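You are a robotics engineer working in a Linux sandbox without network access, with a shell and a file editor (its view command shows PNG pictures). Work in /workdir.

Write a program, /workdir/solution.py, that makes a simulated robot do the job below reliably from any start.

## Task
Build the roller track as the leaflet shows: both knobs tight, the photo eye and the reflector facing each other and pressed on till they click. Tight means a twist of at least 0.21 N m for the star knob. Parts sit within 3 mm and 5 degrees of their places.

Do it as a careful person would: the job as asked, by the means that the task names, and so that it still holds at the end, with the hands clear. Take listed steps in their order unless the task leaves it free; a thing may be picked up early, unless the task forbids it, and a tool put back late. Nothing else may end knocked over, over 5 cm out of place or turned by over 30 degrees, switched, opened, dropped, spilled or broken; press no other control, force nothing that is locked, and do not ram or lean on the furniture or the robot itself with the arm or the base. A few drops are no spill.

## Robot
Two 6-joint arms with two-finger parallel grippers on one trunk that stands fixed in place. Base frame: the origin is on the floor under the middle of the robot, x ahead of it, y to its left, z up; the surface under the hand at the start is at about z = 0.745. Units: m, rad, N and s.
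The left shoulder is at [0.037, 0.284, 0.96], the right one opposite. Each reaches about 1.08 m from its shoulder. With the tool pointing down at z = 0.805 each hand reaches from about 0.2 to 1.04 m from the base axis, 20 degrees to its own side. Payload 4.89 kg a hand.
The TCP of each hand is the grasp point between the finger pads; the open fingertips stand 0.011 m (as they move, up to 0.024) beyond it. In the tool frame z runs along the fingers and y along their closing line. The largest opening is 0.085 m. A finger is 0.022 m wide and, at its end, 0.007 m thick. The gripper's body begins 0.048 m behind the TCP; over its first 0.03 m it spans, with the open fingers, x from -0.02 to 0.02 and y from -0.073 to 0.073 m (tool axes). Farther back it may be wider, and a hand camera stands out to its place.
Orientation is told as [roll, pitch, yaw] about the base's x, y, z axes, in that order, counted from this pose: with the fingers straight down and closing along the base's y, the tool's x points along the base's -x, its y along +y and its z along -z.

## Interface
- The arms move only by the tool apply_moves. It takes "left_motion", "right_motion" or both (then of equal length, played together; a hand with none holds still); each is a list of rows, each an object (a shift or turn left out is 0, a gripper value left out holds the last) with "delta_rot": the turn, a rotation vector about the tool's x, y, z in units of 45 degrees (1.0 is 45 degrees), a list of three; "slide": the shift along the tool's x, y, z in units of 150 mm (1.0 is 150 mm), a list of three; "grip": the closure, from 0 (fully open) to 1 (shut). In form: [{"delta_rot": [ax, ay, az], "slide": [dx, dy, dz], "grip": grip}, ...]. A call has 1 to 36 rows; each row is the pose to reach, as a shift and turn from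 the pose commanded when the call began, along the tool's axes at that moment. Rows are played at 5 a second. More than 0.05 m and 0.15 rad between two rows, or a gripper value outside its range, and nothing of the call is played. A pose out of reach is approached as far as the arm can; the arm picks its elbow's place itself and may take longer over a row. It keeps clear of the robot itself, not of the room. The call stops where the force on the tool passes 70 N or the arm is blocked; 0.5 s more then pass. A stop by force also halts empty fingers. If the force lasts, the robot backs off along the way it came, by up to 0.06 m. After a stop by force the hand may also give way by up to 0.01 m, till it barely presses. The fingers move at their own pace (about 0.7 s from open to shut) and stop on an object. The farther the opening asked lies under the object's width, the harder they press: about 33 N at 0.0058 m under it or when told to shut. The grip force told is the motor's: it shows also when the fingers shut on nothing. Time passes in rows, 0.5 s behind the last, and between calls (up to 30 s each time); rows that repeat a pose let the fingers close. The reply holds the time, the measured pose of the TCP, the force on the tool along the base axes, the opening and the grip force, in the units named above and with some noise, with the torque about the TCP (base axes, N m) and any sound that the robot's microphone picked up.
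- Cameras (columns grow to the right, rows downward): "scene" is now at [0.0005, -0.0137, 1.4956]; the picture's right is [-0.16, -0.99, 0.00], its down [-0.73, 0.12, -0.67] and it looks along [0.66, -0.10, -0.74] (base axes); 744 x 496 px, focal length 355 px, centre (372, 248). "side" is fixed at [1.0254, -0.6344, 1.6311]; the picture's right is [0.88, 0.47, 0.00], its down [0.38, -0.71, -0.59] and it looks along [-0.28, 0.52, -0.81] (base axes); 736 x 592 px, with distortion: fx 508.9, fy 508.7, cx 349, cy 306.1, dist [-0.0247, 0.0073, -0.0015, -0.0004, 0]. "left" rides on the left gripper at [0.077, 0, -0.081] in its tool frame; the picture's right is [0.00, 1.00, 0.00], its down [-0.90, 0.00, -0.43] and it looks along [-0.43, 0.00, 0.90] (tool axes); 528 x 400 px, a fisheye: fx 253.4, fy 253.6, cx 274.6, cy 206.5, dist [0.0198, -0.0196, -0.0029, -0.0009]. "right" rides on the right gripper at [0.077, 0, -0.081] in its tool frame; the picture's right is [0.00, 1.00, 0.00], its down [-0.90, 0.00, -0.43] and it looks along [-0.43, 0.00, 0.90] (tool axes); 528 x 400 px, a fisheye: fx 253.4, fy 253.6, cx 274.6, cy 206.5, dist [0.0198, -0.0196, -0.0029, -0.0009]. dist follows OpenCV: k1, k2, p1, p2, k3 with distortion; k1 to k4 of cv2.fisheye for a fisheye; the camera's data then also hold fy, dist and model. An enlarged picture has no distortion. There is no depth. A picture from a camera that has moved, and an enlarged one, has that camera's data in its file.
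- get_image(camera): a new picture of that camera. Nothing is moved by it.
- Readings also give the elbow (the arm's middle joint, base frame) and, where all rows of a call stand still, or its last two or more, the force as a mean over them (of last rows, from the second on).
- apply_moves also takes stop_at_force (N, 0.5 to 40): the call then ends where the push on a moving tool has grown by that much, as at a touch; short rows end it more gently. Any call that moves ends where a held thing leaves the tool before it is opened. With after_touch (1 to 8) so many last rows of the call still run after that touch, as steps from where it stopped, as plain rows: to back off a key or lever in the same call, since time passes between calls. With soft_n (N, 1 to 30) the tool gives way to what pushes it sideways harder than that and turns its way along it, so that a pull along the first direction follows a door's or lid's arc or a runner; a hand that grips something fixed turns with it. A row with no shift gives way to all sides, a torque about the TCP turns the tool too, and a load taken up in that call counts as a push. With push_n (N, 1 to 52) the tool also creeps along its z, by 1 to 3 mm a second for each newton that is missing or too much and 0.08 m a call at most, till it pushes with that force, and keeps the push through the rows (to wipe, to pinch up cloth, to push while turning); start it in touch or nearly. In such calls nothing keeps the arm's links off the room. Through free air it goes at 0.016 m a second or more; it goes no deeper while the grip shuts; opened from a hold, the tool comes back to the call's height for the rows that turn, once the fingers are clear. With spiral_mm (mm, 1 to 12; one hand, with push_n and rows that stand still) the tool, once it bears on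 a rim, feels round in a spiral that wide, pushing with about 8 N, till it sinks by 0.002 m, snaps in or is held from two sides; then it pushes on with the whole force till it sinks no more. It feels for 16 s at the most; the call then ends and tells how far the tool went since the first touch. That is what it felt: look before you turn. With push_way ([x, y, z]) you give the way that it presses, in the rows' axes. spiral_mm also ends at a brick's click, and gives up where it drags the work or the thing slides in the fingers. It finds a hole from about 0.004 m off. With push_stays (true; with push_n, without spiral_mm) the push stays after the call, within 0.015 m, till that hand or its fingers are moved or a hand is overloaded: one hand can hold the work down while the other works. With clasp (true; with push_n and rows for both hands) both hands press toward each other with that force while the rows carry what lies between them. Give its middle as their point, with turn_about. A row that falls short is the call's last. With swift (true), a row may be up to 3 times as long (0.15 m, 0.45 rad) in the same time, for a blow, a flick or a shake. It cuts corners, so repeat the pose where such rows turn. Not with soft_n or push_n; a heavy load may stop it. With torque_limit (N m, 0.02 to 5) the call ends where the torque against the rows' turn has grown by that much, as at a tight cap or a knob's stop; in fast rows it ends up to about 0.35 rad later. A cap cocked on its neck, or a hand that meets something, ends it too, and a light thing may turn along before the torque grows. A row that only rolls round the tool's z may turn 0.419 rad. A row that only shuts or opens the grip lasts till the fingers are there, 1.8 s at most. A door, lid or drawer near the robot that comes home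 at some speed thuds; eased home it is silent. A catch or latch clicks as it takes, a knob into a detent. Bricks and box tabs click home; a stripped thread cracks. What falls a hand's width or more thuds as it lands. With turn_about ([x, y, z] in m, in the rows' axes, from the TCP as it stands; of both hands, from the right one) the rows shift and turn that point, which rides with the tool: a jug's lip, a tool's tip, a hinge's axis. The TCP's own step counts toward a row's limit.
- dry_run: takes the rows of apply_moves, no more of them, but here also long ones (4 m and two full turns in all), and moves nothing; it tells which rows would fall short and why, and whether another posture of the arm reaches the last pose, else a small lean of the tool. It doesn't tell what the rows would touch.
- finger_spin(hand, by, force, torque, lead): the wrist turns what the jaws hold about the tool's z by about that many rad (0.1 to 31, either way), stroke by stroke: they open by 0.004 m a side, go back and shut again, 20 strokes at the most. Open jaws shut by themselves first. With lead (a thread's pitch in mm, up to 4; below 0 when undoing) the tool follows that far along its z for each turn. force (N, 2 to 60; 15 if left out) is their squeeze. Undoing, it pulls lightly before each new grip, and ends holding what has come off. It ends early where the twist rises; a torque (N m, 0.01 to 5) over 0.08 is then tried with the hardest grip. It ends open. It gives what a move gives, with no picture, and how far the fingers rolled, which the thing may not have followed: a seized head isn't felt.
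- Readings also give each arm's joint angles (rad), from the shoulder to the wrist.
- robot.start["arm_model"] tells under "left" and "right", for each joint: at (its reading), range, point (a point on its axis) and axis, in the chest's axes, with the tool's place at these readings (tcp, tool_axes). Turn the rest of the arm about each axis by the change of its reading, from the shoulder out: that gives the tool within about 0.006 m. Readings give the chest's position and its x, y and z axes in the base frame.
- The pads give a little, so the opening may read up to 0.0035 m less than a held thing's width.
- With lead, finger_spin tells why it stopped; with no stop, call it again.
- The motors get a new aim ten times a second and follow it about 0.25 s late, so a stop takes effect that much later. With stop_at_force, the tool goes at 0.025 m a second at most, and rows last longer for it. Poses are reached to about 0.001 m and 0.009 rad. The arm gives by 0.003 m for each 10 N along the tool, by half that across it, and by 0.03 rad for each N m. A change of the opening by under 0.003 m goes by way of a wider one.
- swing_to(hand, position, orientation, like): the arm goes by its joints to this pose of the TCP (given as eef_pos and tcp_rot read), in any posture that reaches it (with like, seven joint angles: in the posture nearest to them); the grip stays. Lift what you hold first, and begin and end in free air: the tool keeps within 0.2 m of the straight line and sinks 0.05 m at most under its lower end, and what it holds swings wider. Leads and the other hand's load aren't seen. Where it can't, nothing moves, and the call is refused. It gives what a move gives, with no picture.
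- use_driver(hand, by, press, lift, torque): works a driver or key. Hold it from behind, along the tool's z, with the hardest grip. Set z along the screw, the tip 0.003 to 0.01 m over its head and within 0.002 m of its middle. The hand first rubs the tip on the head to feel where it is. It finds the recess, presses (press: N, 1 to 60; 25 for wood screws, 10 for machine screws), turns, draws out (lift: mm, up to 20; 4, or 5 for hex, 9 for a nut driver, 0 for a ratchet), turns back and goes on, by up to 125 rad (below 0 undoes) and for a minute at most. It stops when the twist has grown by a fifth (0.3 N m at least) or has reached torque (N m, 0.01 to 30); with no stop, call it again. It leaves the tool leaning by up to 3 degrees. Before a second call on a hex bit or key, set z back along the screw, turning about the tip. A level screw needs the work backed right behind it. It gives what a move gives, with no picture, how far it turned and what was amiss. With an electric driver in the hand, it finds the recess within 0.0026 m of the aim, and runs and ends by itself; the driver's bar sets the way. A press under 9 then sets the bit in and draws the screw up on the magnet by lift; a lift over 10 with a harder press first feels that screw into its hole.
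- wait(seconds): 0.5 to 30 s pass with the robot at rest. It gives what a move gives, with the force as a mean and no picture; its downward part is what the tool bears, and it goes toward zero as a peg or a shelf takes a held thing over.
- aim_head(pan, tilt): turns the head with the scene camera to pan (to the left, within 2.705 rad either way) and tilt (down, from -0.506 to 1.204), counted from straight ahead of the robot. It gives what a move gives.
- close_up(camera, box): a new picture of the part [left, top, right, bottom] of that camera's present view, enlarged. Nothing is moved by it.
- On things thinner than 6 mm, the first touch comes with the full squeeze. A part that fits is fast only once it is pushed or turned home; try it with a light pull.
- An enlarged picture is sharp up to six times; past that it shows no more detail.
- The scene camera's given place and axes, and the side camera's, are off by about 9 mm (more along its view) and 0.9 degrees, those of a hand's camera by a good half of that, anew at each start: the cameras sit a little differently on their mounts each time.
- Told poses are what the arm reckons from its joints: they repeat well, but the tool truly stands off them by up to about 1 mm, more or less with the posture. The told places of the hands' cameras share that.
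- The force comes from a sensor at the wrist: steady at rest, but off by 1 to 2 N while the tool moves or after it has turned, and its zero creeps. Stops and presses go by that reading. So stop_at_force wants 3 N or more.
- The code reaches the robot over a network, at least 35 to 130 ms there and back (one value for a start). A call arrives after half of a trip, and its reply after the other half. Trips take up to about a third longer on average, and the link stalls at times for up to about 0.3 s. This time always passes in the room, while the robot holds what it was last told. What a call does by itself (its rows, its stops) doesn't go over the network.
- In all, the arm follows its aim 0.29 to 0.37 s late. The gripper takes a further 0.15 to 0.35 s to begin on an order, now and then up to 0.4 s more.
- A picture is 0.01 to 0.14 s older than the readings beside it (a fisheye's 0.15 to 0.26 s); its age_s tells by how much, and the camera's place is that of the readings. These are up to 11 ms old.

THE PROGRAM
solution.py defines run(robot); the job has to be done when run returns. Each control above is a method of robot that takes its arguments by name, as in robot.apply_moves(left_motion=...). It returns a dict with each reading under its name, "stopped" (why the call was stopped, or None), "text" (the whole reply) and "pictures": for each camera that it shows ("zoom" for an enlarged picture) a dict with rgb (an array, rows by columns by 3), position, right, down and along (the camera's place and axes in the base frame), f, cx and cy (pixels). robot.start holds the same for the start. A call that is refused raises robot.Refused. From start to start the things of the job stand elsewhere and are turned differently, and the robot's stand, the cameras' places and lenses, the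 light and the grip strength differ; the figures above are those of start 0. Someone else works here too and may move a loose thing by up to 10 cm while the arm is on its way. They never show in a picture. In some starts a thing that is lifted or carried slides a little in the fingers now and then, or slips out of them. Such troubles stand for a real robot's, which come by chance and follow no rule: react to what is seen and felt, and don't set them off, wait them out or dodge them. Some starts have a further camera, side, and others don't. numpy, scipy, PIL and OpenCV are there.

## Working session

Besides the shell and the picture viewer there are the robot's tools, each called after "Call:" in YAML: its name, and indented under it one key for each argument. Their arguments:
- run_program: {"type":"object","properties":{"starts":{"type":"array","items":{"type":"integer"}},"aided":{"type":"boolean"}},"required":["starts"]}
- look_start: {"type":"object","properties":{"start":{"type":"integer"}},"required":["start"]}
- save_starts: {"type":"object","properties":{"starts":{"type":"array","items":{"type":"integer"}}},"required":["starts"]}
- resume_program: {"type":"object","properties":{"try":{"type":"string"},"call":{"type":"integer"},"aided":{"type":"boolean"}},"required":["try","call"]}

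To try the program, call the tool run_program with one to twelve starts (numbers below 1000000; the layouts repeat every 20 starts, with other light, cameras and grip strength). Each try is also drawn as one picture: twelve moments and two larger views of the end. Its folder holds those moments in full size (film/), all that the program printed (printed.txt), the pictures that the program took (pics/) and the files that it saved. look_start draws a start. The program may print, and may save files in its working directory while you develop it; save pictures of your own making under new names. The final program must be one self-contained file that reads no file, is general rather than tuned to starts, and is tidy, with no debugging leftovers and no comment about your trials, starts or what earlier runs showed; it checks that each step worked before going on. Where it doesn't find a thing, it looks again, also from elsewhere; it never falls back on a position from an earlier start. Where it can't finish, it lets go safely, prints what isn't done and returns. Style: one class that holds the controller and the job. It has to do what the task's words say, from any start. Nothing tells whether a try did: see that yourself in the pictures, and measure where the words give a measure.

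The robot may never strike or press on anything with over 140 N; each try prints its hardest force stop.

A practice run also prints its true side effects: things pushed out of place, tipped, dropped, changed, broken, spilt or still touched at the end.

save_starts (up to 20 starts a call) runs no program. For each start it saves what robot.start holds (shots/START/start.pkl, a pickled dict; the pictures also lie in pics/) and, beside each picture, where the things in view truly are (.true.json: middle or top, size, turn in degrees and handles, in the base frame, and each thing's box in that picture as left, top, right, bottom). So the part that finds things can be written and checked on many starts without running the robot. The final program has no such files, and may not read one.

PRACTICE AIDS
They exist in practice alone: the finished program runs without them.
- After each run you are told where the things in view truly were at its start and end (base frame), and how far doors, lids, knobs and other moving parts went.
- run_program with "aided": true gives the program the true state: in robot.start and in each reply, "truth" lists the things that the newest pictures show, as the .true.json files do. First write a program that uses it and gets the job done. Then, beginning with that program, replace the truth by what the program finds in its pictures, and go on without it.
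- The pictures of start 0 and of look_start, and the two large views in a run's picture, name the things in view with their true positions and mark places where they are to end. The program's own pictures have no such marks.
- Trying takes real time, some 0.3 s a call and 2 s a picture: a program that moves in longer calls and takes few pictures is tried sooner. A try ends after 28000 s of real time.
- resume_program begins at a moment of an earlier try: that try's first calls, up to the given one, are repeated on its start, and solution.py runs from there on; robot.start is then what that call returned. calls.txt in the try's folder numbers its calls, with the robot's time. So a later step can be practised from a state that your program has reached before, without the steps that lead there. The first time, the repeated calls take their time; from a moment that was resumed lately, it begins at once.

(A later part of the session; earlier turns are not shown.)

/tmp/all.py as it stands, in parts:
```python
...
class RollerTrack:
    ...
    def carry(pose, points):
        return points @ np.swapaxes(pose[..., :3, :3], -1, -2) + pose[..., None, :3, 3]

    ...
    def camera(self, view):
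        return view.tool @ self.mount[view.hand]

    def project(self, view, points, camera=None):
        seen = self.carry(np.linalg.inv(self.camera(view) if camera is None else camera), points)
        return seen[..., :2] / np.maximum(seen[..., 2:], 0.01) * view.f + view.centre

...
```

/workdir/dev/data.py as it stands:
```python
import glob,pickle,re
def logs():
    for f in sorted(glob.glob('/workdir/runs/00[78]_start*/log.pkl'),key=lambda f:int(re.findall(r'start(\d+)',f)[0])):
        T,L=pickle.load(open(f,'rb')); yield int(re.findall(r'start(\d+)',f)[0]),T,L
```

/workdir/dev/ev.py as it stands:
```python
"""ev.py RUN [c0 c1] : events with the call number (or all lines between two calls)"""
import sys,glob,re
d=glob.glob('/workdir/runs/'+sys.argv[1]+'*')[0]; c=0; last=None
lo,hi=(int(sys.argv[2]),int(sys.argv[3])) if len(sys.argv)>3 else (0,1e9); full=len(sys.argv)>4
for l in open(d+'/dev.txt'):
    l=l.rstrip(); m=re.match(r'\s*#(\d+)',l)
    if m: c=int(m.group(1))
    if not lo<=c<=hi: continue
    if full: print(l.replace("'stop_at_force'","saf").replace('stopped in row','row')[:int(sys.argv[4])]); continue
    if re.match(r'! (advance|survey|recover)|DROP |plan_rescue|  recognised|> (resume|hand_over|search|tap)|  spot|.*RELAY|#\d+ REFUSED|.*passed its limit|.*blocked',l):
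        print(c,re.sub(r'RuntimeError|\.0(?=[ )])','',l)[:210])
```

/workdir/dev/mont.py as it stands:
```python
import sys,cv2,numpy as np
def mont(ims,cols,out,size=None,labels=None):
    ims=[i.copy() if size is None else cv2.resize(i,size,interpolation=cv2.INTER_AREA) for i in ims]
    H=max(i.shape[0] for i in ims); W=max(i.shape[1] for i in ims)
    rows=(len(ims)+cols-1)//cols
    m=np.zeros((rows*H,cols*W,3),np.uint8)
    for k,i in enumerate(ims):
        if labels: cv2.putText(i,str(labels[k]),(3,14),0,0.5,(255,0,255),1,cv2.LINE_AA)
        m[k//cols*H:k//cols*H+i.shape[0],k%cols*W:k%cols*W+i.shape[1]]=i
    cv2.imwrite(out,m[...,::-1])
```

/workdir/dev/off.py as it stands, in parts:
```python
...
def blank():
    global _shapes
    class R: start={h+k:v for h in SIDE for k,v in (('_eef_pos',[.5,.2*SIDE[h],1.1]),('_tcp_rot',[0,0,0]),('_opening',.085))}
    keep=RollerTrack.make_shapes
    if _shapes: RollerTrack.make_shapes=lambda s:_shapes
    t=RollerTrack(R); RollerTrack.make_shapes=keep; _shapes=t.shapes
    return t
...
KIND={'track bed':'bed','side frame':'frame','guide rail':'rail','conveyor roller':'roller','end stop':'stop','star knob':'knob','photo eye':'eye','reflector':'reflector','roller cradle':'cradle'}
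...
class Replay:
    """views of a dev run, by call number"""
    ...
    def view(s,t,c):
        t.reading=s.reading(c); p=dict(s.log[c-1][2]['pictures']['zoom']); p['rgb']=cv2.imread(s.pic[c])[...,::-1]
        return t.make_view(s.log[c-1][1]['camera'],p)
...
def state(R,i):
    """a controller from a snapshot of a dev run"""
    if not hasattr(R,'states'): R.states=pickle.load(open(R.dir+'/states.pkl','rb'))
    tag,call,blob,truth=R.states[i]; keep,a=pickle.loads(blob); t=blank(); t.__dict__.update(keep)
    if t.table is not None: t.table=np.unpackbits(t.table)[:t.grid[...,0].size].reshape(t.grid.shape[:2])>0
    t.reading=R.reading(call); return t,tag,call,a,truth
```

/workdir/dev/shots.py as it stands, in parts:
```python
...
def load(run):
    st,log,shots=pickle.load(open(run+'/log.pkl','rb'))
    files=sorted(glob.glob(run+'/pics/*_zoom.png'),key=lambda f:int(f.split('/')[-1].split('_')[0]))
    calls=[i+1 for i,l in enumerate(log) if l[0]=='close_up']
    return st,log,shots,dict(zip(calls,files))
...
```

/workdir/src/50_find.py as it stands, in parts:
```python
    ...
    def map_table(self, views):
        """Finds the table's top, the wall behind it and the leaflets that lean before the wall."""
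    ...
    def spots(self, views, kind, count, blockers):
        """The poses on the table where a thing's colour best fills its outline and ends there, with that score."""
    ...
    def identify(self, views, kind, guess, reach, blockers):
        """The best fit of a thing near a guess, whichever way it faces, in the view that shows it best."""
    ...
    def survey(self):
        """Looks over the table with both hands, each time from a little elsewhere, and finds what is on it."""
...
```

```bash
cd /workdir; for r in 017_start60 017_start62 017_start63 017_start66; do echo == $r; python3 dev/ev.py $r | cut -c1-200 | head -60; done
```

```text
== 017_start60
45 DROP frame over (609.3 -52 883.2)(-137.30 116.28 0.13)
46 ! advance ('it slipped out of the fingers (practice)')
73   recognised reflector cpu 14 None TRUE (843 75 760) yaw 78 tilt 0
73 > search  frame 1 t=233
82   recognised frame cpu 7 ('(604 -11.4 763.3)(-0.40 -0.40 99.33)', 'up', '(-0.00 -0.01 1.00)', 'e0.58 c0.82 m0.93 n2235') TRUE (610 -53 780) yaw 99 tilt 0
82 > search  reflector 1 t=279
91   recognised reflector cpu 14 ('(608.4 79 735.3)(-1.76 -0.42 -170.47)', 'up', '(0.02 0.00 1.00)', 'e0.45 c0.40 m0.77 n309') TRUE (843 75 760) yaw 78 tilt 0
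91 plan_rescue frame left (603.7 -11.4 796.5)(-136.94 116.28 -0.55) w16 o30 c0.04 up [0. 0. 1.]
97   spot (450 0 745)(0.00 0.00 90.00) cpu 1
110   recognised frame cpu 5 ('(450.7 -41.5 745.3)(0.51 -0.43 -90.17)', 'up', '(-0.00 0.01 1.00)', 'e0.66 c0.97 m1.09 n2307') TRUE (449 -42 762) yaw 90 tilt 0
148 DROP roller carry (687 102.2 877.8)(-45.73 173.31 0.38)
149 ! advance ('it slipped out of the fingers (practice)')
180   recognised roller cpu 6 ('(776.3 -101.5 756.5)(20.79 -0.61 2.86)', 'up', '(0.02 0.35 0.93)', 'e0.51 c0.82 m0.82 n887') TRUE (776 -102 757) yaw 92 tilt 64
189   recognised knob cpu 4 ('(710.8 -123 744.8)(1.67 3.83 25.16)', 'up', '(-0.06 0.04 1.00)', 'e0.54 c0.43 m0.76 n551') TRUE (712 -123 753) yaw 114 tilt 0
198   recognised reflector cpu 30 None TRUE (843 75 760) yaw 78 tilt 0
198 > search  reflector 1 t=672
210   recognised reflector cpu 32 None TRUE (843 75 760) yaw 78 tilt 0
219   recognised reflector cpu 29 None TRUE (843 75 760) yaw 78 tilt 0
228   recognised reflector cpu 27 None TRUE (843 75 760) yaw 78 tilt 0
237   recognised reflector cpu 29 None TRUE (843 75 760) yaw 78 tilt 0
249   recognised reflector cpu 32 ('(609.8 -115.5 754.4)(-54.35 85.61 51.60)', 'up', '(-0.99 0.04 -0.11)', 'e0.40 c1.00 m0.66 n144') TRUE (843 75 760) yaw 78 tilt 0
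249 plan_rescue reflector right (617.8 -99.4 778.9)(148.39 98.38 -10.59) w22 o36 c10.53 up [-1.  0.  0.]
254 ! advance ('the fingers met something')
288   recognised reflector cpu 20 None TRUE (843 75 760) yaw 78 tilt 0
288 > search  reflector 1 t=1131
297   recognised reflector cpu 17 ('(643.2 86.8 754.1)(128.53 23.10 -121.57)', 'up', '(-0.99 -0.16 -0.07)', 'e0.53 c0.40 m0.79 n139') TRUE (843 75 760) yaw 78 tilt 0
297 plan_rescue reflector left (625.6 89.6 777.9)(132.04 -109.30 22.73) w30 o44 c11.14 up [-1. -0. -0.]
301 ! advance ('the fingers met something')
332   recognised reflector cpu 30 None TRUE (843 75 760) yaw 78 tilt 0
332 > search  reflector 1 t=1302
341   recognised reflector cpu 1 None TRUE (843 75 760) yaw 78 tilt 0
350   recognised reflector cpu 1 None TRUE (843 75 760) yaw 78 tilt 0
362   recognised reflector cpu 31 None TRUE (843 75 760) yaw 78 tilt 0
371   recognised reflector cpu 30 None TRUE (843 75 760) yaw 78 tilt 0
383   recognised reflector cpu 31 ('(623.5 -108.9 751.9)(-71.18 -49.93 57.04)', 'up', '(-0.00 -0.99 0.13)', 'e0.61 c0.83 m0.91 n116') TRUE (843 75 760) yaw 78 tilt 0
383 plan_rescue reflector right (613.5 -103.6 781.5)(-29.79 -169.93 -1.95) w25 o39 c6.83 up [ 0. -1.  0.]
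388 ! advance ('the fingers met something')
420   recognised reflector cpu 1 None TRUE (843 75 760) yaw 78 tilt 0
420 > search  reflector 1 t=1700
429   recognised reflector cpu 1 None TRUE (843 75 760) yaw 78 tilt 0
438   recognised reflector cpu 1 None TRUE (843 75 760) yaw 78 tilt 0
447   recognised reflector cpu 29 ('(642.3 73.9 752.8)(-73.48 68.02 80.08)', 'up', '(-1.00 0.09 0.01)', 'e0.55 c0.46 m0.90 n297') TRUE (843 75 760) yaw 78 tilt 0
447 plan_rescue reflector left (642.2 88.7 779.3)(-113.97 -134.35 5.06) w22 o36 c6.55 up [-1.  0.  0.]
452 ! advance ('the fingers met something')
483   recognised reflector cpu 35 None TRUE (843 75 760) yaw 78 tilt 0
483 > search  reflector 1 t=1942
492   recognised reflector cpu 35 None TRUE (843 75 760) yaw 78 tilt 0
501   recognised reflector cpu 33 None TRUE (843 75 760) yaw 78 tilt 0
510   recognised reflector cpu 38 None TRUE (843 75 760) yaw 78 tilt 0
522   recognised reflector cpu 34 None TRUE (843 75 760) yaw 78 tilt 0
531   recognised reflector cpu 30 None TRUE (843 75 760) yaw 78 tilt 0
566 plan roller left (735 187.9 759.2)(-1.75 1.59 92.38) (42.2 0 23.3)(-0.00 -154.79 -0.00) o29 c19.35 RELAY
577   spot (450 0 757.1)(0.00 0.00 -45.00) cpu 4
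641 DROP stop low (619.5 -158 857.8)(-179.22 -14.79 0.20)
642 ! advance ('it slipped out of the fingers (practice)')
672   recognised stop cpu 11 ('(636.1 -154.7 783)(0.82 -23.18 9.29)', 'up', '(0.39 -0.02 0.92)', 'e0.61 c0.99 m0.89 n1777') TRUE (625 -156 808) yaw 99 tilt 23
681   recognised reflector cpu 31 None TRUE (843 75 760) yaw 78 tilt 0
681 > search  reflector 1 t=2749
691   recognised reflector cpu 1 None TRUE (843 75 760) yaw 78 tilt 0
700   recognised reflector cpu 39 None TRUE (843 75 760) yaw 78 tilt 0
== 017_start62
76 ! advance ('the fingers met something')
106   recognised roller cpu 3 ('(477.7 187.2 757)(-0.81 0.37 4.49)', 'up', '(-0.01 -0.01 1.00)', 'e0.54 c0.94 m0.94 n941') TRUE (478 187 757) yaw 95 tilt 19
145 DROP roller carry (553.5 219 839)(-129.13 125.05 0.27)
146 ! advance ('it slipped out of the fingers (practice)')
177   recognised roller cpu 3 ('(428.2 331.1 759.1)(15.64 -0.70 18.50)', 'up', '(0.06 0.26 0.96)', 'e0.56 c0.95 m0.96 n946') TRUE (428 331 759) yaw 109 tilt 154
200 DROP roller over (451.6 37.9 838.8)(118.82 133.98 -1.32)
201 ! advance ('it slipped out of the fingers (practice)')
229   recognised roller cpu 4 ('(451.2 37.5 790.2)(0.32 0.16 96.58)', 'up', '(0.00 0.01 1.00)', 'e0.59 c0.88 m0.90 n771') TRUE (451 37 791) yaw 7 tilt 0
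229 > resume roller roller  t=667
241 ! advance ('a move fell short')
241   spot (510 -90 757.1)(0.00 0.00 180.00) cpu 3
278   recognised roller cpu 3 ('(510.1 -86.3 756.9)(8.85 0.63 -0.64)', 'up', '(-0.01 0.15 0.99)', 'e0.46 c0.90 m0.72 n948') TRUE (510 -87 757) yaw -90 tilt 4
336 DROP rail low (467.2 85.2 867.4)(-179.41 -10.21 0.05)
337 ! advance ('it slipped out of the fingers (practice)')
359 > search  rail 1 t=1035
368   recognised rail cpu 3 ('(424.5 81 797.2)(-0.56 -0.05 6.86)', 'up', '(0.00 -0.01 1.00)', 'e0.72 c0.98 m1.34 n1480') TRUE (424 81 806) yaw -173 tilt 0
368 > resume rail rail  t=1074
429 DROP reflector over (297.6 65.5 904.6)(-119.17 -134.87 0.28)
430 ! advance ('it slipped out of the fingers (practice)')
463   recognised reflector cpu 1 None TRUE (298 64 832) yaw 7 tilt 0
463 > search  reflector 1 t=1653
475   recognised reflector cpu 1 ('(298.1 65.4 817.3)(0.14 -0.53 -84.46)', 'up', '(0.00 0.01 1.00)', 'e0.76 c0.98 m1.21 n418') TRUE (298 64 832) yaw 7 tilt 0
475 > resume reflector reflector  t=1692
== 017_start63
59 DROP frame carry (532.3 -41.4 881.4)(-112.76 140.20 -0.26)
60 ! advance ('it slipped out of the fingers (practice)')
87   recognised frame cpu 7 None TRUE (541 -69 780) yaw 67 tilt 0
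87 > search  frame 1 t=275
96   recognised frame cpu 8 None TRUE (541 -69 780) yaw 67 tilt 0
105   recognised frame cpu 8 None TRUE (541 -69 780) yaw 67 tilt 0
114   recognised frame cpu 2 None TRUE (541 -69 780) yaw 67 tilt 0
125   recognised frame cpu 4 None TRUE (541 -69 780) yaw 67 tilt 0
134   recognised frame cpu 1 None TRUE (474 -8 780) yaw 91 tilt 0
134 ! advance ('no frame is found within reach')
163   recognised frame cpu 10 ('(556 -28.9 765.1)(1.01 -1.44 67.80)', 'up', '(0.03 0.00 1.00)', 'e0.45 c0.79 m0.74 n2450') TRUE (541 -69 780) yaw 67 tilt 0
163 plan_rescue frame left (555.6 -29.8 798.2)(-99.64 148.27 1.48) w16 o30 c0.03 up [0. 0. 1.]
169   spot (390 -90 745)(-0.00 -0.00 -90.00) cpu 1
182   recognised frame cpu 10 ('(392.3 -6.1 744.3)(-2.99 -2.68 89.78)', 'up', '(-0.00 -0.06 1.00)', 'e0.60 c0.86 m0.95 n2331') TRUE (390 -48 762) yaw -90 tilt 0
204 ! advance ('the frame does not sit in its place')
224 > search  frame 1 t=740
232   recognised frame cpu 9 ('(564.7 -2.3 792.3)(13.79 -13.60 89.95)', 'up', '(0.30 0.00 0.95)', 'e0.62 c0.84 m1.10 n2364') TRUE (565 33 821) yaw 91 tilt 17
232 plan_rescue frame right (564.7 -1.7 824.8)(122.45 124.00 -8.35) w16 o30 c0.04 up [ 0. -0.  1.]
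239   spot (390 -90 745)(0.00 0.00 90.00) cpu 1
251   recognised frame cpu 8 ('(390 36.1 744.3)(-0.12 0.17 90.09)', 'up', '(-0.00 0.00 1.00)', 'e0.53 c0.81 m0.95 n2136') TRUE (391 -47 762) yaw 90 tilt 0
260 ! advance ('it slipped out of the fingers')
280 > search  frame 1 t=943
289   recognised frame cpu 7 ('(425.8 -72.8 790.2)(92.16 98.67 49.87)', 'up', '(-0.00 0.81 -0.59)', 'e0.41 c0.80 m0.70 n1886') TRUE (481 -8 780) yaw 94 tilt 0
289 plan_rescue frame left (452.7 -30.9 801.8)(-103.37 -110.45 36.29) w34 o39 c4.74 up [-0.  0.  1.] handed onward
294 ! advance ('the fingers met something')
317 > search  frame 1 t=1067
325   recognised frame cpu 9 ('(427.1 -72.5 765)(53.34 59.31 78.00)', 'up', '(-0.04 0.95 0.30)', 'e0.43 c0.81 m0.66 n2202') TRUE (448 -71 761) yaw 94 tilt 56
325 plan_rescue frame right (440.9 -111 786)(-122.03 114.83 -20.02) w34 o42 c-0.37 up [0. 0. 1.] handed onward
330 ! advance ('the frame is not between the fingers')
351 > search  frame 1 t=1186
360   recognised frame cpu 10 ('(414.9 -73.6 768.1)(67.26 68.99 71.49)', 'up', '(0.00 1.00 0.03)', 'e0.45 c0.73 m0.68 n2251') TRUE (432 -71 753) yaw 92 tilt 90
360 plan_rescue frame left (430.1 -33.2 787.8)(124.62 128.20 2.28) w34 o48 c-0.64 up [-0.  0.  1.] handed onward
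366 ! advance ('the frame is not between the fingers')
385 > search  frame 1 t=1313
393   recognised frame cpu 9 ('(414.7 -72.7 764.3)(72.76 68.98 73.49)', 'up', '(0.08 1.00 -0.02)', 'e0.47 c0.86 m0.76 n2136') TRUE (481 -8 780) yaw 94 tilt 0
393 plan_rescue frame right (433.3 -114.2 787.7)(-127.15 123.54 6.33) w34 o48 c-0.14 up [0. 0. 1.] handed onward
398 ! advance ('the frame is not between the fingers')
== 017_start66
76 ! advance ('the roller is not between the fingers')
104   recognised roller cpu 3 ('(822.3 409.8 757.7)(1.55 0.36 11.37)', 'up', '(-0.00 0.03 1.00)', 'e0.57 c0.94 m1.00 n944') TRUE (821 411 757) yaw -79 tilt 105
112 DROP roller carry (426.3 139.2 836.5)(33.80 175.94 -0.26)
113 ! advance ('it slipped out of the fingers (practice)')
141   recognised roller cpu 3 ('(419.4 148.3 757.3)(1.50 15.80 169.71)', 'up', '(0.00 0.18 0.98)', 'e0.60 c0.85 m1.00 n899') TRUE (420 149 757) yaw 80 tilt 2
148 ! advance ('it slipped out of the fingers')
178   recognised roller cpu 3 ('(423.4 164.5 757.2)(2.76 14.69 171.04)', 'up', '(0.02 0.17 0.98)', 'e0.56 c0.91 m0.95 n942') TRUE (423 166 757) yaw 81 tilt 84
258 DROP stop over (553.1 163.7 864.8)(-14.10 -179.38 -0.04)
259 ! advance ('it slipped out of the fingers (practice)')
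287   recognised stop cpu 9 ('(554.7 163.7 762.3)(-0.21 -0.84 170.71)', 'up', '(-0.00 -0.01 1.00)', 'e0.66 c1.00 m1.07 n1495') TRUE (554 165 789) yaw 81 tilt 0
287 > resume stop stop  t=846
331 ! advance ('it slipped out of the fingers')
363   recognised knob cpu 3 ('(750.3 -59.7 742.5)(1.85 0.17 -28.56)', 'up', '(-0.01 0.03 1.00)', 'e0.62 c0.87 m0.95 n548') TRUE (750 -58 753) yaw -133 tilt 180
370 DROP knob low (686.7 -104.1 776.5)(179.95 4.08 0.00)
371 ! advance ('it slipped out of the fingers (practice)')
404   recognised knob cpu 4 ('(686.4 -104.1 745.6)(0.03 0.63 -36.06)', 'up', '(-0.01 -0.00 1.00)', 'e0.67 c0.88 m1.07 n554') TRUE (687 -104 753) yaw 159 tilt 0
412 ! advance ('it slipped out of the fingers')
445   recognised knob cpu 3 ('(692.2 -74.3 745.7)(-0.33 0.51 25.88)', 'up', '(-0.01 -0.00 1.00)', 'e0.67 c0.88 m1.07 n560') TRUE (693 -73 753) yaw 161 tilt 0
482 ! advance ('the knob does not get fast')
507 > search  knob 1 t=1939
516   recognised knob cpu 6 ('(510.8 193.4 811.7)(-0.12 -0.54 118.80)', 'up', '(0.00 -0.01 1.00)', 'e0.58 c0.79 m0.92 n548') TRUE (510 195 823) yaw -106 tilt 180
516 > resume knob knob  t=1979
530 ! advance ('the knob does not get fast')
558   recognised knob cpu 1 None TRUE (510 195 823) yaw -28 tilt 180
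558 > search  knob 1 t=2430
567   recognised knob cpu 7 ('(510.6 193.8 811.7)(-0.67 0.81 -28.08)', 'up', '(-0.01 -0.01 1.00)', 'e0.56 c0.80 m0.89 n548') TRUE (510 195 823) yaw -28 tilt 180
567 > resume knob knob  t=2464
582 ! advance ('the knob does not get fast')
613   recognised knob cpu 1 None TRUE (510 195 823) yaw -101 tilt 180
613 > search  knob 1 t=2881
623   recognised knob cpu 4 ('(510.6 193.4 812)(-0.22 0.10 -34.69)', 'up', '(-0.00 -0.00 1.00)', 'e0.56 c0.77 m0.90 n551') TRUE (510 195 823) yaw -101 tilt 180
623 > resume knob knob  t=2917
640 ! advance ('the knob does not get fast')
659 > search  knob 1 t=3339
668   recognised knob cpu 3 ('(511.3 194 811.5)(0.43 0.46 149.75)', 'up', '(0.00 0.01 1.00)', 'e0.56 c0.82 m0.89 n537') TRUE (511 195 823) yaw 61 tilt 180
668 > resume knob knob  t=3378
682 ! advance ('the knob does not get fast')
706 > search  knob 1 t=3792
718   recognised knob cpu 4 ('(511.3 194.1 811.7)(-0.84 -0.30 -42.51)', 'up', '(0.01 -0.01 1.00)', 'e0.57 c0.76 m0.89 n560') TRUE (511 195 823) yaw -11 tilt 180
718 > resume knob knob  t=3840
733 ! advance ('the knob does not get fast')
751 > search  knob 1 t=4240
761   recognised knob cpu 4 ('(511 194.1 811.5)(-0.60 -0.13 -13.33)', 'up', '(0.00 -0.01 1.00)', 'e0.56 c0.79 m0.90 n554') TRUE (511 195 823) yaw 168 tilt 180
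761 > resume knob knob  t=4287
777 ! advance ('the knob does not get fast')
805   recognised knob cpu 1 None TRUE (510 195 823) yaw 143 tilt 180
805 > search  knob 1 t=4747
814   recognised knob cpu 6 ('(510.4 193.4 811.4)(-0.59 0.52 -37.51)', 'up', '(-0.01 -0.01 1.00)', 'e0.58 c0.77 m0.91 n557') TRUE (510 195 823) yaw 143 tilt 180
814 > resume knob knob  t=4782
828 ! advance ('the knob does not get fast')
```

```bash
cd /workdir; python3 dev/shots.py 017_start60 1-20 400 raw; python3 dev/ev.py 017_start60 0 37 160 | grep -v '^  #' | head -40
```

```text
DROPS {0, 8, 2, 7}
> recover t=0
> survey t=8
> calibrate t=49
    fit track d(2.4 -0.8 -3.4)(-0.19 0.05 -0.15) e0.62 c0.96 m1.26 n647
    fit track d(2.6 -1.5 -3.7)(-0.08 -0.07 -0.30) e0.66 c0.77 m1.23 n646
    fit track d(3.6 6.9 -3.9)(0.17 0.17 -0.20) e0.69 c0.86 m1.28 n642
    fit track d(-5.2 -0.4 -4.0)(-0.04 0.19 -0.22) e0.70 c0.96 m1.31 n641
    fit track d(-0.2 0.0 0.3)(-0.00 0.03 0.06) e0.62 c0.96 m1.26 n634
    fit track d(0.1 -0.1 0.3)(0.09 -0.05 -0.08) e0.67 c0.77 m1.23 n646
    fit track d(-0.0 0.2 0.0)(0.22 0.20 0.01) e0.69 c0.86 m1.28 n641
    fit track d(-0.0 0.0 -0.1)(0.07 0.05 -0.00) e0.70 c0.96 m1.31 n639
> calibrate t=86
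```

View /tmp/m.png

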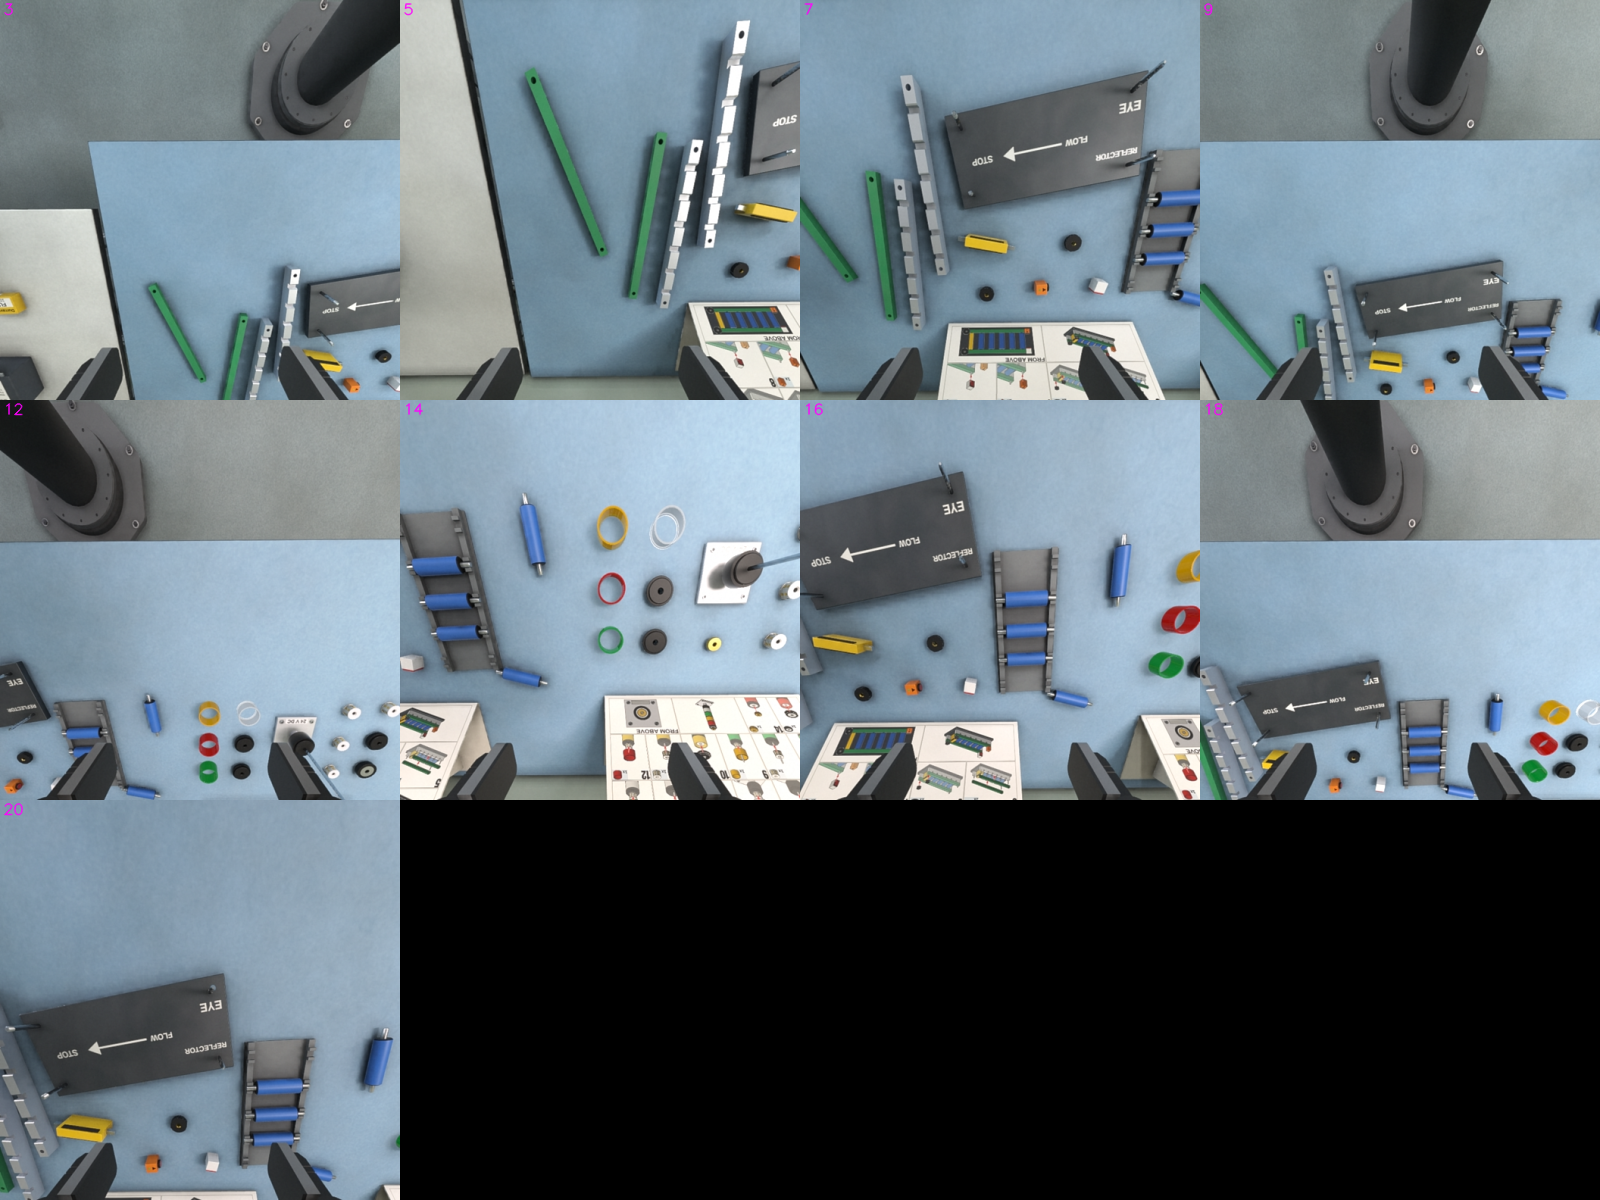

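```bash
cd /workdir; cat dev/sv0.py; cat > dev/first.py <<'EOF'
"""first-survey bench: first(run) -> (t calibrated, views, truth)"""
exec(open('/workdir/dev/off.py').read())
INV={v:k for k,v in KIND.items()}
RUNS=[os.path.basename(d) for p in ('013','016','017') for d in sorted(glob.glob('/workdir/runs/%s_*'%p))]
class Stop(Exception): pass
def first(run):
    R=Replay(run); calls=sorted(R.pic); t=blank(); cache='/tmp/first_%s.pkl'%run
    T={}
    for l in R.log[:calls[15]]:
        for x in (l[2].get('truth') or []) if isinstance(l[2],dict) else []: T[(x['name'],tuple(np.round(x['centre'],2)))]=x
    T=list(T.values())
    if os.path.exists(cache):
        t.mount,t.bed=pickle.load(open(cache,'rb')); views=[R.view(t,c) for c in calls[:8]]; t.map_table(views); return t,views,T
    it=iter(calls); t.look_from=lambda goal:R.view(t,next(it)); t.use=lambda h:setattr(t,'hand',h); t.hand=R.log[calls[0]-1][1]['camera']
    got=[]
    def fp(views): got.append(views); raise Stop
    t.find_parts=fp
    try: t.survey()
    except Stop: pass
    pickle.dump((t.mount,t.bed),open(cache,'wb')); del t.find_parts
    return t,got[0],T
def err(t,T,kind,pose):
    c=t.carry(pose,t.shapes[kind].middle)[0]
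    return min([np.hypot(*(x["centre"]-c)[:2]) for x in T if x["name"]==INV[kind]] or [9])*1000
EOF
cat > /tmp/a1.py <<'EOF'
exec(open('/workdir/dev/first.py').read())
for run in RUNS[int(sys.argv[1])::2]:
    t,views,T=first(run); out=[]
    for kind,count in (('reflector',1),('knob',2),('eye',1)):
        for pose,score in t.spots(views,kind,count+3,()):
            fit=t.identify(views,kind,pose,8,())
            if not fit: continue
            e=err(t,T,kind,fit.pose)
            al=t.fit(views,t.shapes[kind],fit.pose,(2,2,.15,.2,.2,4),(),fit.pose)
            out.append((run[-2:],kind,e,score,fit.edge,fit.colour,fit.merit,al.edge,al.colour,al.merit,al.count,len(al.sights),np.hypot(*(fit.pose-t.bed)[:2,3])))
    pickle.dump(out,open('/tmp/a1_%s.pkl'%run,'wb'))
EOF
export OMP_NUM_THREADS=1; (python3 /tmp/a1.py 0 & python3 /tmp/a1.py 1; wait) 2>&1 | tail -5
python3 - <<'EOF'
import glob,pickle,numpy as np
A=[r for f in sorted(glob.glob('/tmp/a1_*.pkl')) for r in pickle.load(open(f,'rb'))]
for kind in ('reflector','knob','eye'):
    for name,sel in (('true',lambda r:r[2]<6),('false',lambda r:r[2]>=6)):
        B=np.array([r[3:] for r in A if r[1]==kind and sel(r)])
        if len(B): print(kind,name,len(B)); print('  min',B.min(0).round(2)); print('  med',np.median(B,0).round(2)); print('  max',B.max(0).round(2))
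EOF
```

```text
exec(open('/workdir/dev/off.py').read())
from data import logs
def setup(s,T,L,cal=True):
    t=blank(); t.loose,t.built,t.clutter,t.held=[],[],[],None
    V=[mk(t,l) for l in L if l[0] in('survey','cal')]
    t.bed=truepose(t,[th for th in T if th['name']=='track bed'][0])
    if cal:
        for h in SIDE: recal(t,h,[v for v in V if v.tag=='cal' and v.hand==h])
    return t,V
import json
def truth(s,extra=()):
    T={}
    for f in glob.glob(f'/workdir/shots/{s%20}/pics/*.true.json'):
        d=json.load(open(f)); d=d if isinstance(d,list) else d.get('things',d)
        for th in d: T[(th['name'],tuple(np.round(th['centre'],2)))]=th
    for th in extra:
        if all(k[0]!=th['name'] or np.linalg.norm(np.array(v['centre'])-th['centre'])>.01 for k,v in T.items()): T[(th['name'],tuple(np.round(th['centre'],2)))]=th
    return list(T.values())
reflector true 24
  min [3.60e-01 3.60e-01 7.40e-01 7.00e-01 3.30e-01 7.60e-01 6.80e-01 7.82e+02
 3.00e+00 1.40e-01]
  med [7.900e-01 6.600e-01 9.100e-01 1.300e+00 6.600e-01 8.900e-01 1.180e+00
 1.575e+03 5.500e+00 2.400e-01]
  max [8.80e-01 7.80e-01 9.70e-01 1.50e+00 7.00e-01 9.40e-01 1.30e+00 1.88e+03
 6.00e+00 6.00e-01]
reflector false 72
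  min [3.1e-01 1.4e-01 3.9e-01 4.4e-01 1.4e-01 4.5e-01 4.3e-01 2.1e+02 1.0e+00
 1.4e-01]
  med [  0.36   0.43   0.85   0.83   0.39   0.82   0.78 337.     2.     0.73]
  max [5.600e-01 6.300e-01 9.300e-01 1.140e+00 6.100e-01 9.300e-01 1.160e+00
 1.617e+03 6.000e+00 9.200e-01]
knob true 48
  min [7.10e-01 6.20e-01 7.40e-01 1.05e+00 6.70e-01 7.40e-01 1.10e+00 2.71e+02
 2.00e+00 1.20e-01]
  med [7.600e-01 7.600e-01 9.300e-01 1.330e+00 7.300e-01 8.200e-01 1.250e+00
 7.005e+02 6.000e+00 2.200e-01]
  max [8.30e-01 8.30e-01 9.90e-01 1.43e+00 7.70e-01 9.20e-01 1.34e+00 8.63e+02
 7.00e+00 4.40e-01]
knob false 72
  min [  0.38   0.26   0.29   0.52   0.26   0.43   0.49 137.     1.     0.57]
  med [  0.55   0.42   0.77   0.68   0.38   0.75   0.63 277.     2.     0.69]
  max [  0.79   0.51   1.     0.87   0.51   1.     0.86 470.     4.     0.9 ]
eye true 24
  min [6.40e-01 5.80e-01 8.40e-01 1.08e+00 5.60e-01 5.10e-01 1.00e+00 5.55e+02
 2.00e+00 1.40e-01]
  med [8.1000e-01 6.6000e-01 9.0000e-01 1.3000e+00 6.6000e-01 7.4000e-01
 1.1900e+00 1.3345e+03 5.0000e+00 2.3000e-01]
  max [8.90e-01 7.80e-01 9.70e-01 1.46e+00 6.90e-01 8.20e-01 1.31e+00 1.71e+03
 7.00e+00 4.90e-01]
```

```bash
cd /workdir; python3 - <<'EOF'
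import glob,pickle,numpy as np
A=[r for f in sorted(glob.glob('/tmp/a1_*.pkl')) for r in pickle.load(open(f,'rb'))]
print('run kind err score e c m | e c m n views dist')
for r in A:
    if r[1]=='reflector' and (r[2]<6 or r[6]>0.95 or r[9]>0.9): print(r[0],'T' if r[2]<6 else 'F%4.0f'%r[2],' '.join('%.2f'%x for x in r[3:10]),r[10],r[11],'%.2f'%r[12])
EOF
```

```text
run kind err score e c m | e c m n views dist
21 T 0.36 0.72 0.91 1.28 0.47 0.88 0.94 856 3 0.60
22 T 0.83 0.63 0.95 1.29 0.70 0.92 1.28 1874 6 0.33
22 F 665 0.35 0.56 0.86 0.90 0.55 0.88 0.91 249 1 0.75
24 T 0.66 0.58 0.75 0.97 0.57 0.84 0.98 1114 4 0.16
25 T 0.82 0.63 0.87 1.28 0.68 0.88 1.22 1816 6 0.18
25 F 137 0.34 0.62 0.61 1.14 0.41 0.60 0.79 1373 5 0.25
25 F 139 0.32 0.63 0.61 1.05 0.35 0.62 0.63 1322 5 0.23
27 T 0.79 0.55 0.93 1.31 0.64 0.89 1.15 1880 6 0.29
28 T 0.81 0.67 0.94 1.28 0.66 0.92 1.23 1568 5 0.25
30 T 0.71 0.78 0.95 1.50 0.66 0.92 1.17 1448 5 0.22
30 F 749 0.42 0.50 0.81 0.93 0.49 0.81 0.94 274 1 0.88
30 F 742 0.42 0.47 0.87 0.93 0.47 0.88 0.92 275 1 0.89
31 T 0.79 0.64 0.92 1.38 0.66 0.92 1.20 1761 6 0.14
32 T 0.56 0.71 0.92 1.39 0.66 0.90 1.21 1475 5 0.21
34 T 0.52 0.65 0.89 1.34 0.68 0.89 1.30 847 3 0.16
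47 T 0.84 0.71 0.87 1.30 0.65 0.88 1.16 1765 6 0.29
47 F 589 0.32 0.48 0.93 0.90 0.48 0.93 0.91 275 1 0.76
48 T 0.72 0.65 0.91 1.27 0.67 0.92 1.23 1850 6 0.25
48 F 659 0.40 0.46 0.90 0.92 0.46 0.90 0.92 248 1 0.80
52 T 0.59 0.71 0.97 1.38 0.68 0.91 1.26 1474 5 0.21
55 T 0.51 0.70 0.93 1.40 0.65 0.90 1.23 1457 5 0.39
56 T 0.85 0.69 0.87 1.39 0.57 0.85 1.02 1546 6 0.25
56 F 707 0.43 0.49 0.89 0.97 0.49 0.89 0.96 248 1 0.82
56 F 702 0.42 0.54 0.91 1.05 0.39 0.91 0.87 398 2 0.84
58 T 0.88 0.76 0.91 1.40 0.66 0.90 1.15 1582 5 0.34
60 F 571 0.37 0.62 0.87 1.12 0.61 0.87 1.16 355 1 0.70
61 T 0.36 0.74 0.91 1.31 0.49 0.88 0.99 878 3 0.60
62 T 0.83 0.59 0.91 1.22 0.67 0.92 1.21 1788 6 0.33
62 F 665 0.36 0.55 0.90 0.92 0.55 0.90 0.93 249 1 0.75
63 T 0.78 0.76 0.87 1.45 0.58 0.88 1.07 782 3 0.17
63 F 613 0.36 0.55 0.93 0.94 0.55 0.93 0.95 249 1 0.74
64 T 0.68 0.66 0.93 1.24 0.69 0.94 1.18 1031 4 0.16
65 T 0.80 0.62 0.89 1.21 0.66 0.89 1.18 1863 6 0.18
65 F 138 0.40 0.59 0.59 1.01 0.37 0.63 0.66 1189 4 0.26
65 T 0.40 0.36 0.74 0.70 0.33 0.76 0.68 1787 6 0.17
65 F 139 0.35 0.56 0.60 1.01 0.36 0.65 0.67 1106 5 0.25
66 T 0.79 0.64 0.93 1.30 0.68 0.91 1.19 1670 6 0.20
67 T 0.82 0.61 0.87 1.16 0.60 0.87 1.04 1867 6 0.29
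```

```bash
cd /workdir; cat > dev/rec.py <<'EOF'
"""bench of logged close looks: cases() -> (run, index); case(run,i) -> t, views, kind, point, truths"""
exec(open('/workdir/dev/off.py').read())
INV={v:k for k,v in KIND.items()}
_R={}
def rep(run):
    if run not in _R: _R.clear(); _R[run]=Replay(run); _R[run].states=pickle.load(open(_R[run].dir+'/states.pkl','rb'))
    return _R[run]
def cases(pats=('016','017')):
    out=[]
    for p in pats:
        for d in sorted(glob.glob('/workdir/runs/%s*'%p)):
            if not os.path.exists(d+'/states.pkl'): continue
            run=os.path.basename(d); S=pickle.load(open(d+'/states.pkl','rb'))
            out+=[(run,i,s[1],pickle.loads(s[2])[1][0]) for i,s in enumerate(S) if s[0]=='recognise']
    return out
def case(run,i):
    R=rep(run); t,tag,call,a,truth=state(R,i); calls=[c for c in sorted(R.pic) if c<=call][-4:]
    views=[R.view(t,c) for c in calls]; T={}
    for l in R.log[calls[0]-1:call]:
        for x in (l[2].get('truth') or []) if isinstance(l[2],dict) else []: T[(x['name'],tuple(np.round(x['centre'],2)))]=x
    return t,views,a[0],a[1],[x for x in T.values() if x['name']==INV[a[0]]]
def bycall(run,call): return [c for c in cases((run,)) if c[2]==call][0][:2]
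def crop(t,v,P,r,size=260,fits=()):
    u=t.project(v,np.array([P]))[0]; k=size/(2*r/np.linalg.norm(t.camera(v)[:3,3]-P)*v.f); lo=u-size/2/k
    im=cv2.warpAffine(v.tone.clip(0,255).astype(np.uint8),np.array([[k,0,-lo[0]*k],[0,k,-lo[1]*k]]),(size,size),flags=cv2.INTER_CUBIC)
    for ft in fits:
        for q in ft.sights if ft else ():
            if q.view is v:
                for w in (t.project(v,t.carry(ft.pose,q.points))-lo)*k: cv2.circle(im,(int(w[0]*16),int(w[1]*16)),8,(255,0,0),-1,cv2.LINE_AA,4)
    return im
EOF
cat > /tmp/k1.py <<'EOF'
exec(open('/workdir/dev/rec.py').read())
from collections import Counter
C=cases(); print(Counter(c[3] for c in C))
ims=[]
for call in (363,404,516):
    t,views,kind,point,T=case(*bycall('017_start66',call)); P=np.array(min(T,key=lambda x:np.linalg.norm(x['centre']-point))['centre'])
    ims+=[np.clip(255*(crop(t,v,P,0.025,330)/255.)**0.55,0,255).astype(np.uint8) for v in views]
mont(ims,4,'/tmp/m.png')
EOF
python3 /tmp/k1.py
```

```text
Counter({'reflector': 55, 'knob': 47, 'frame': 23, 'roller': 20, 'rail': 14, 'stop': 9, 'eye': 4})Traceback (most recent call last):
  File "/tmp/k1.py", line 6, in <module>
    t,views,kind,point,T=case(*bycall('017_start66',call)); P=np.array(min(T,key=lambda x:np.linalg.norm(x['centre']-point))['centre'])
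                               ~~~~~~^^^^^^^^^^^^^^^^^^^^
  File "<string>", line 22, in bycall
IndexError: list index out of range
```

View /tmp/m.png

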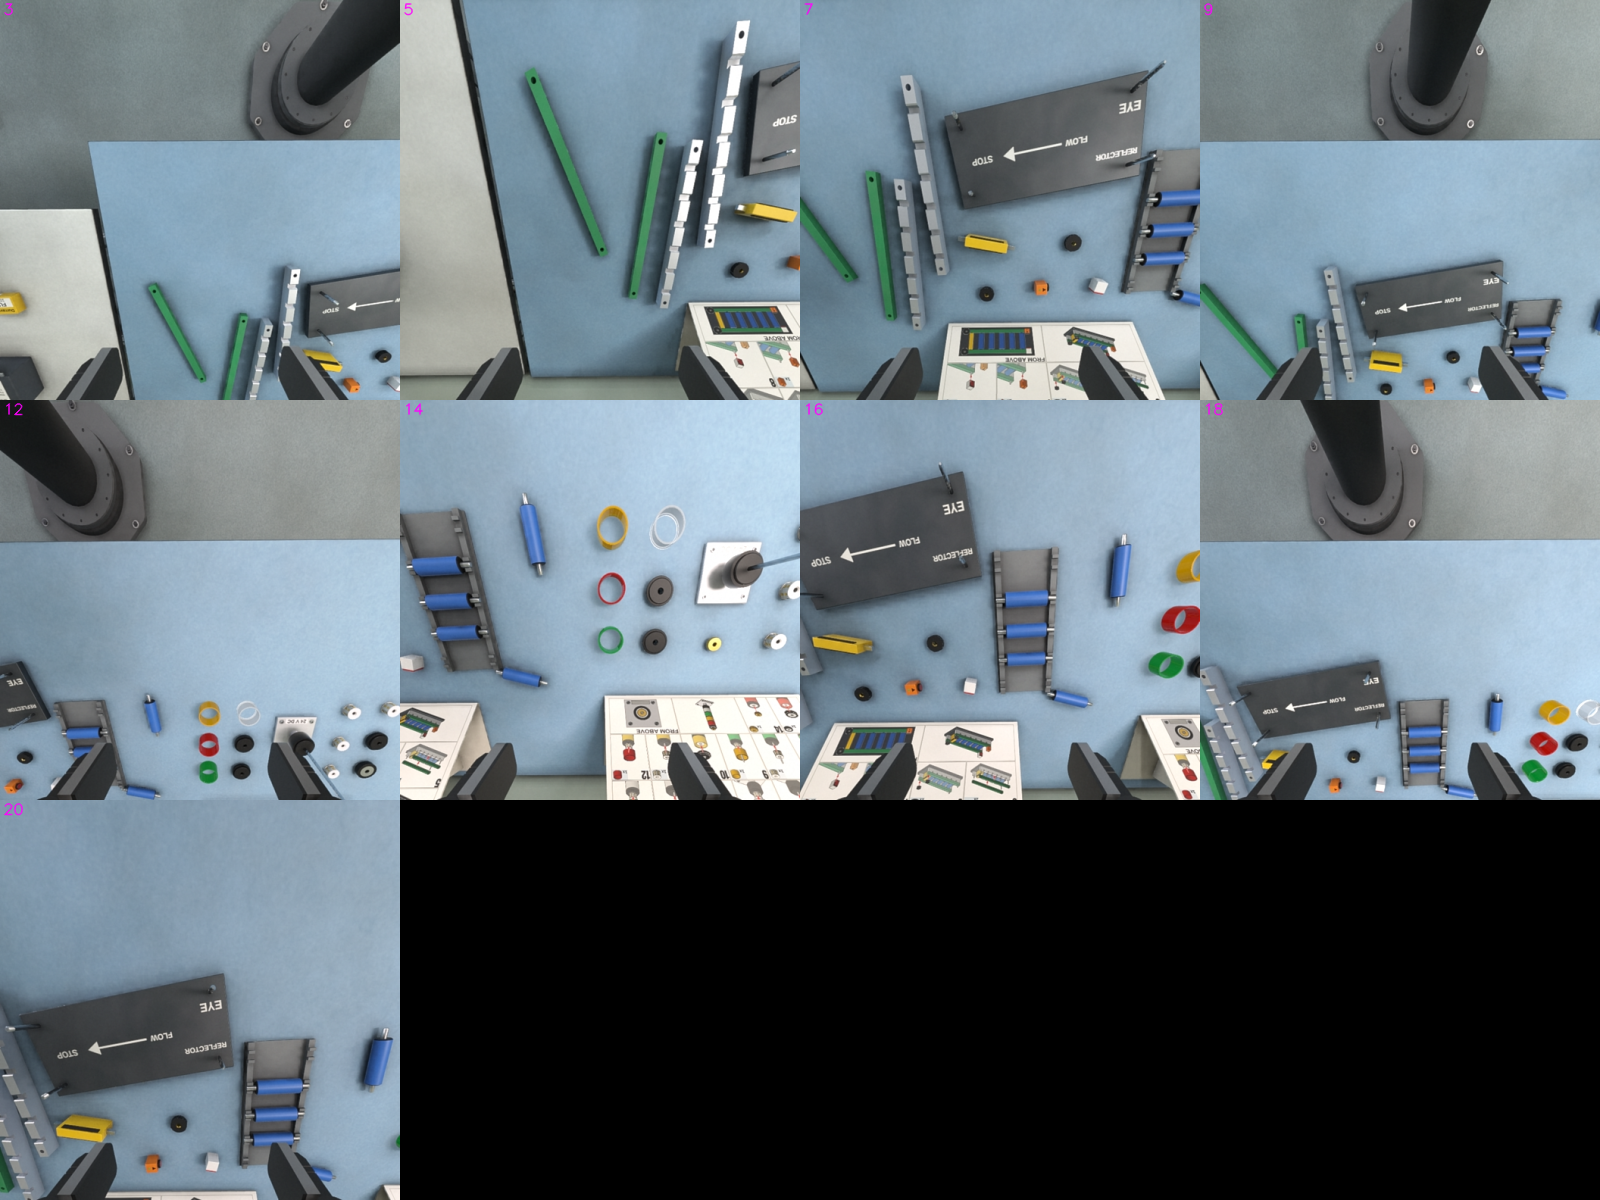

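```bash
cd /workdir; sed -i 's/if c\[2\]==call\]/if 0<=c[2]-call<=1]/' dev/rec.py; python3 /tmp/k1.py && echo ok
```

```text
Counter({'reflector': 55, 'knob': 47, 'frame': 23, 'roller': 20, 'rail': 14, 'stop': 9, 'eye': 4})
ok
```

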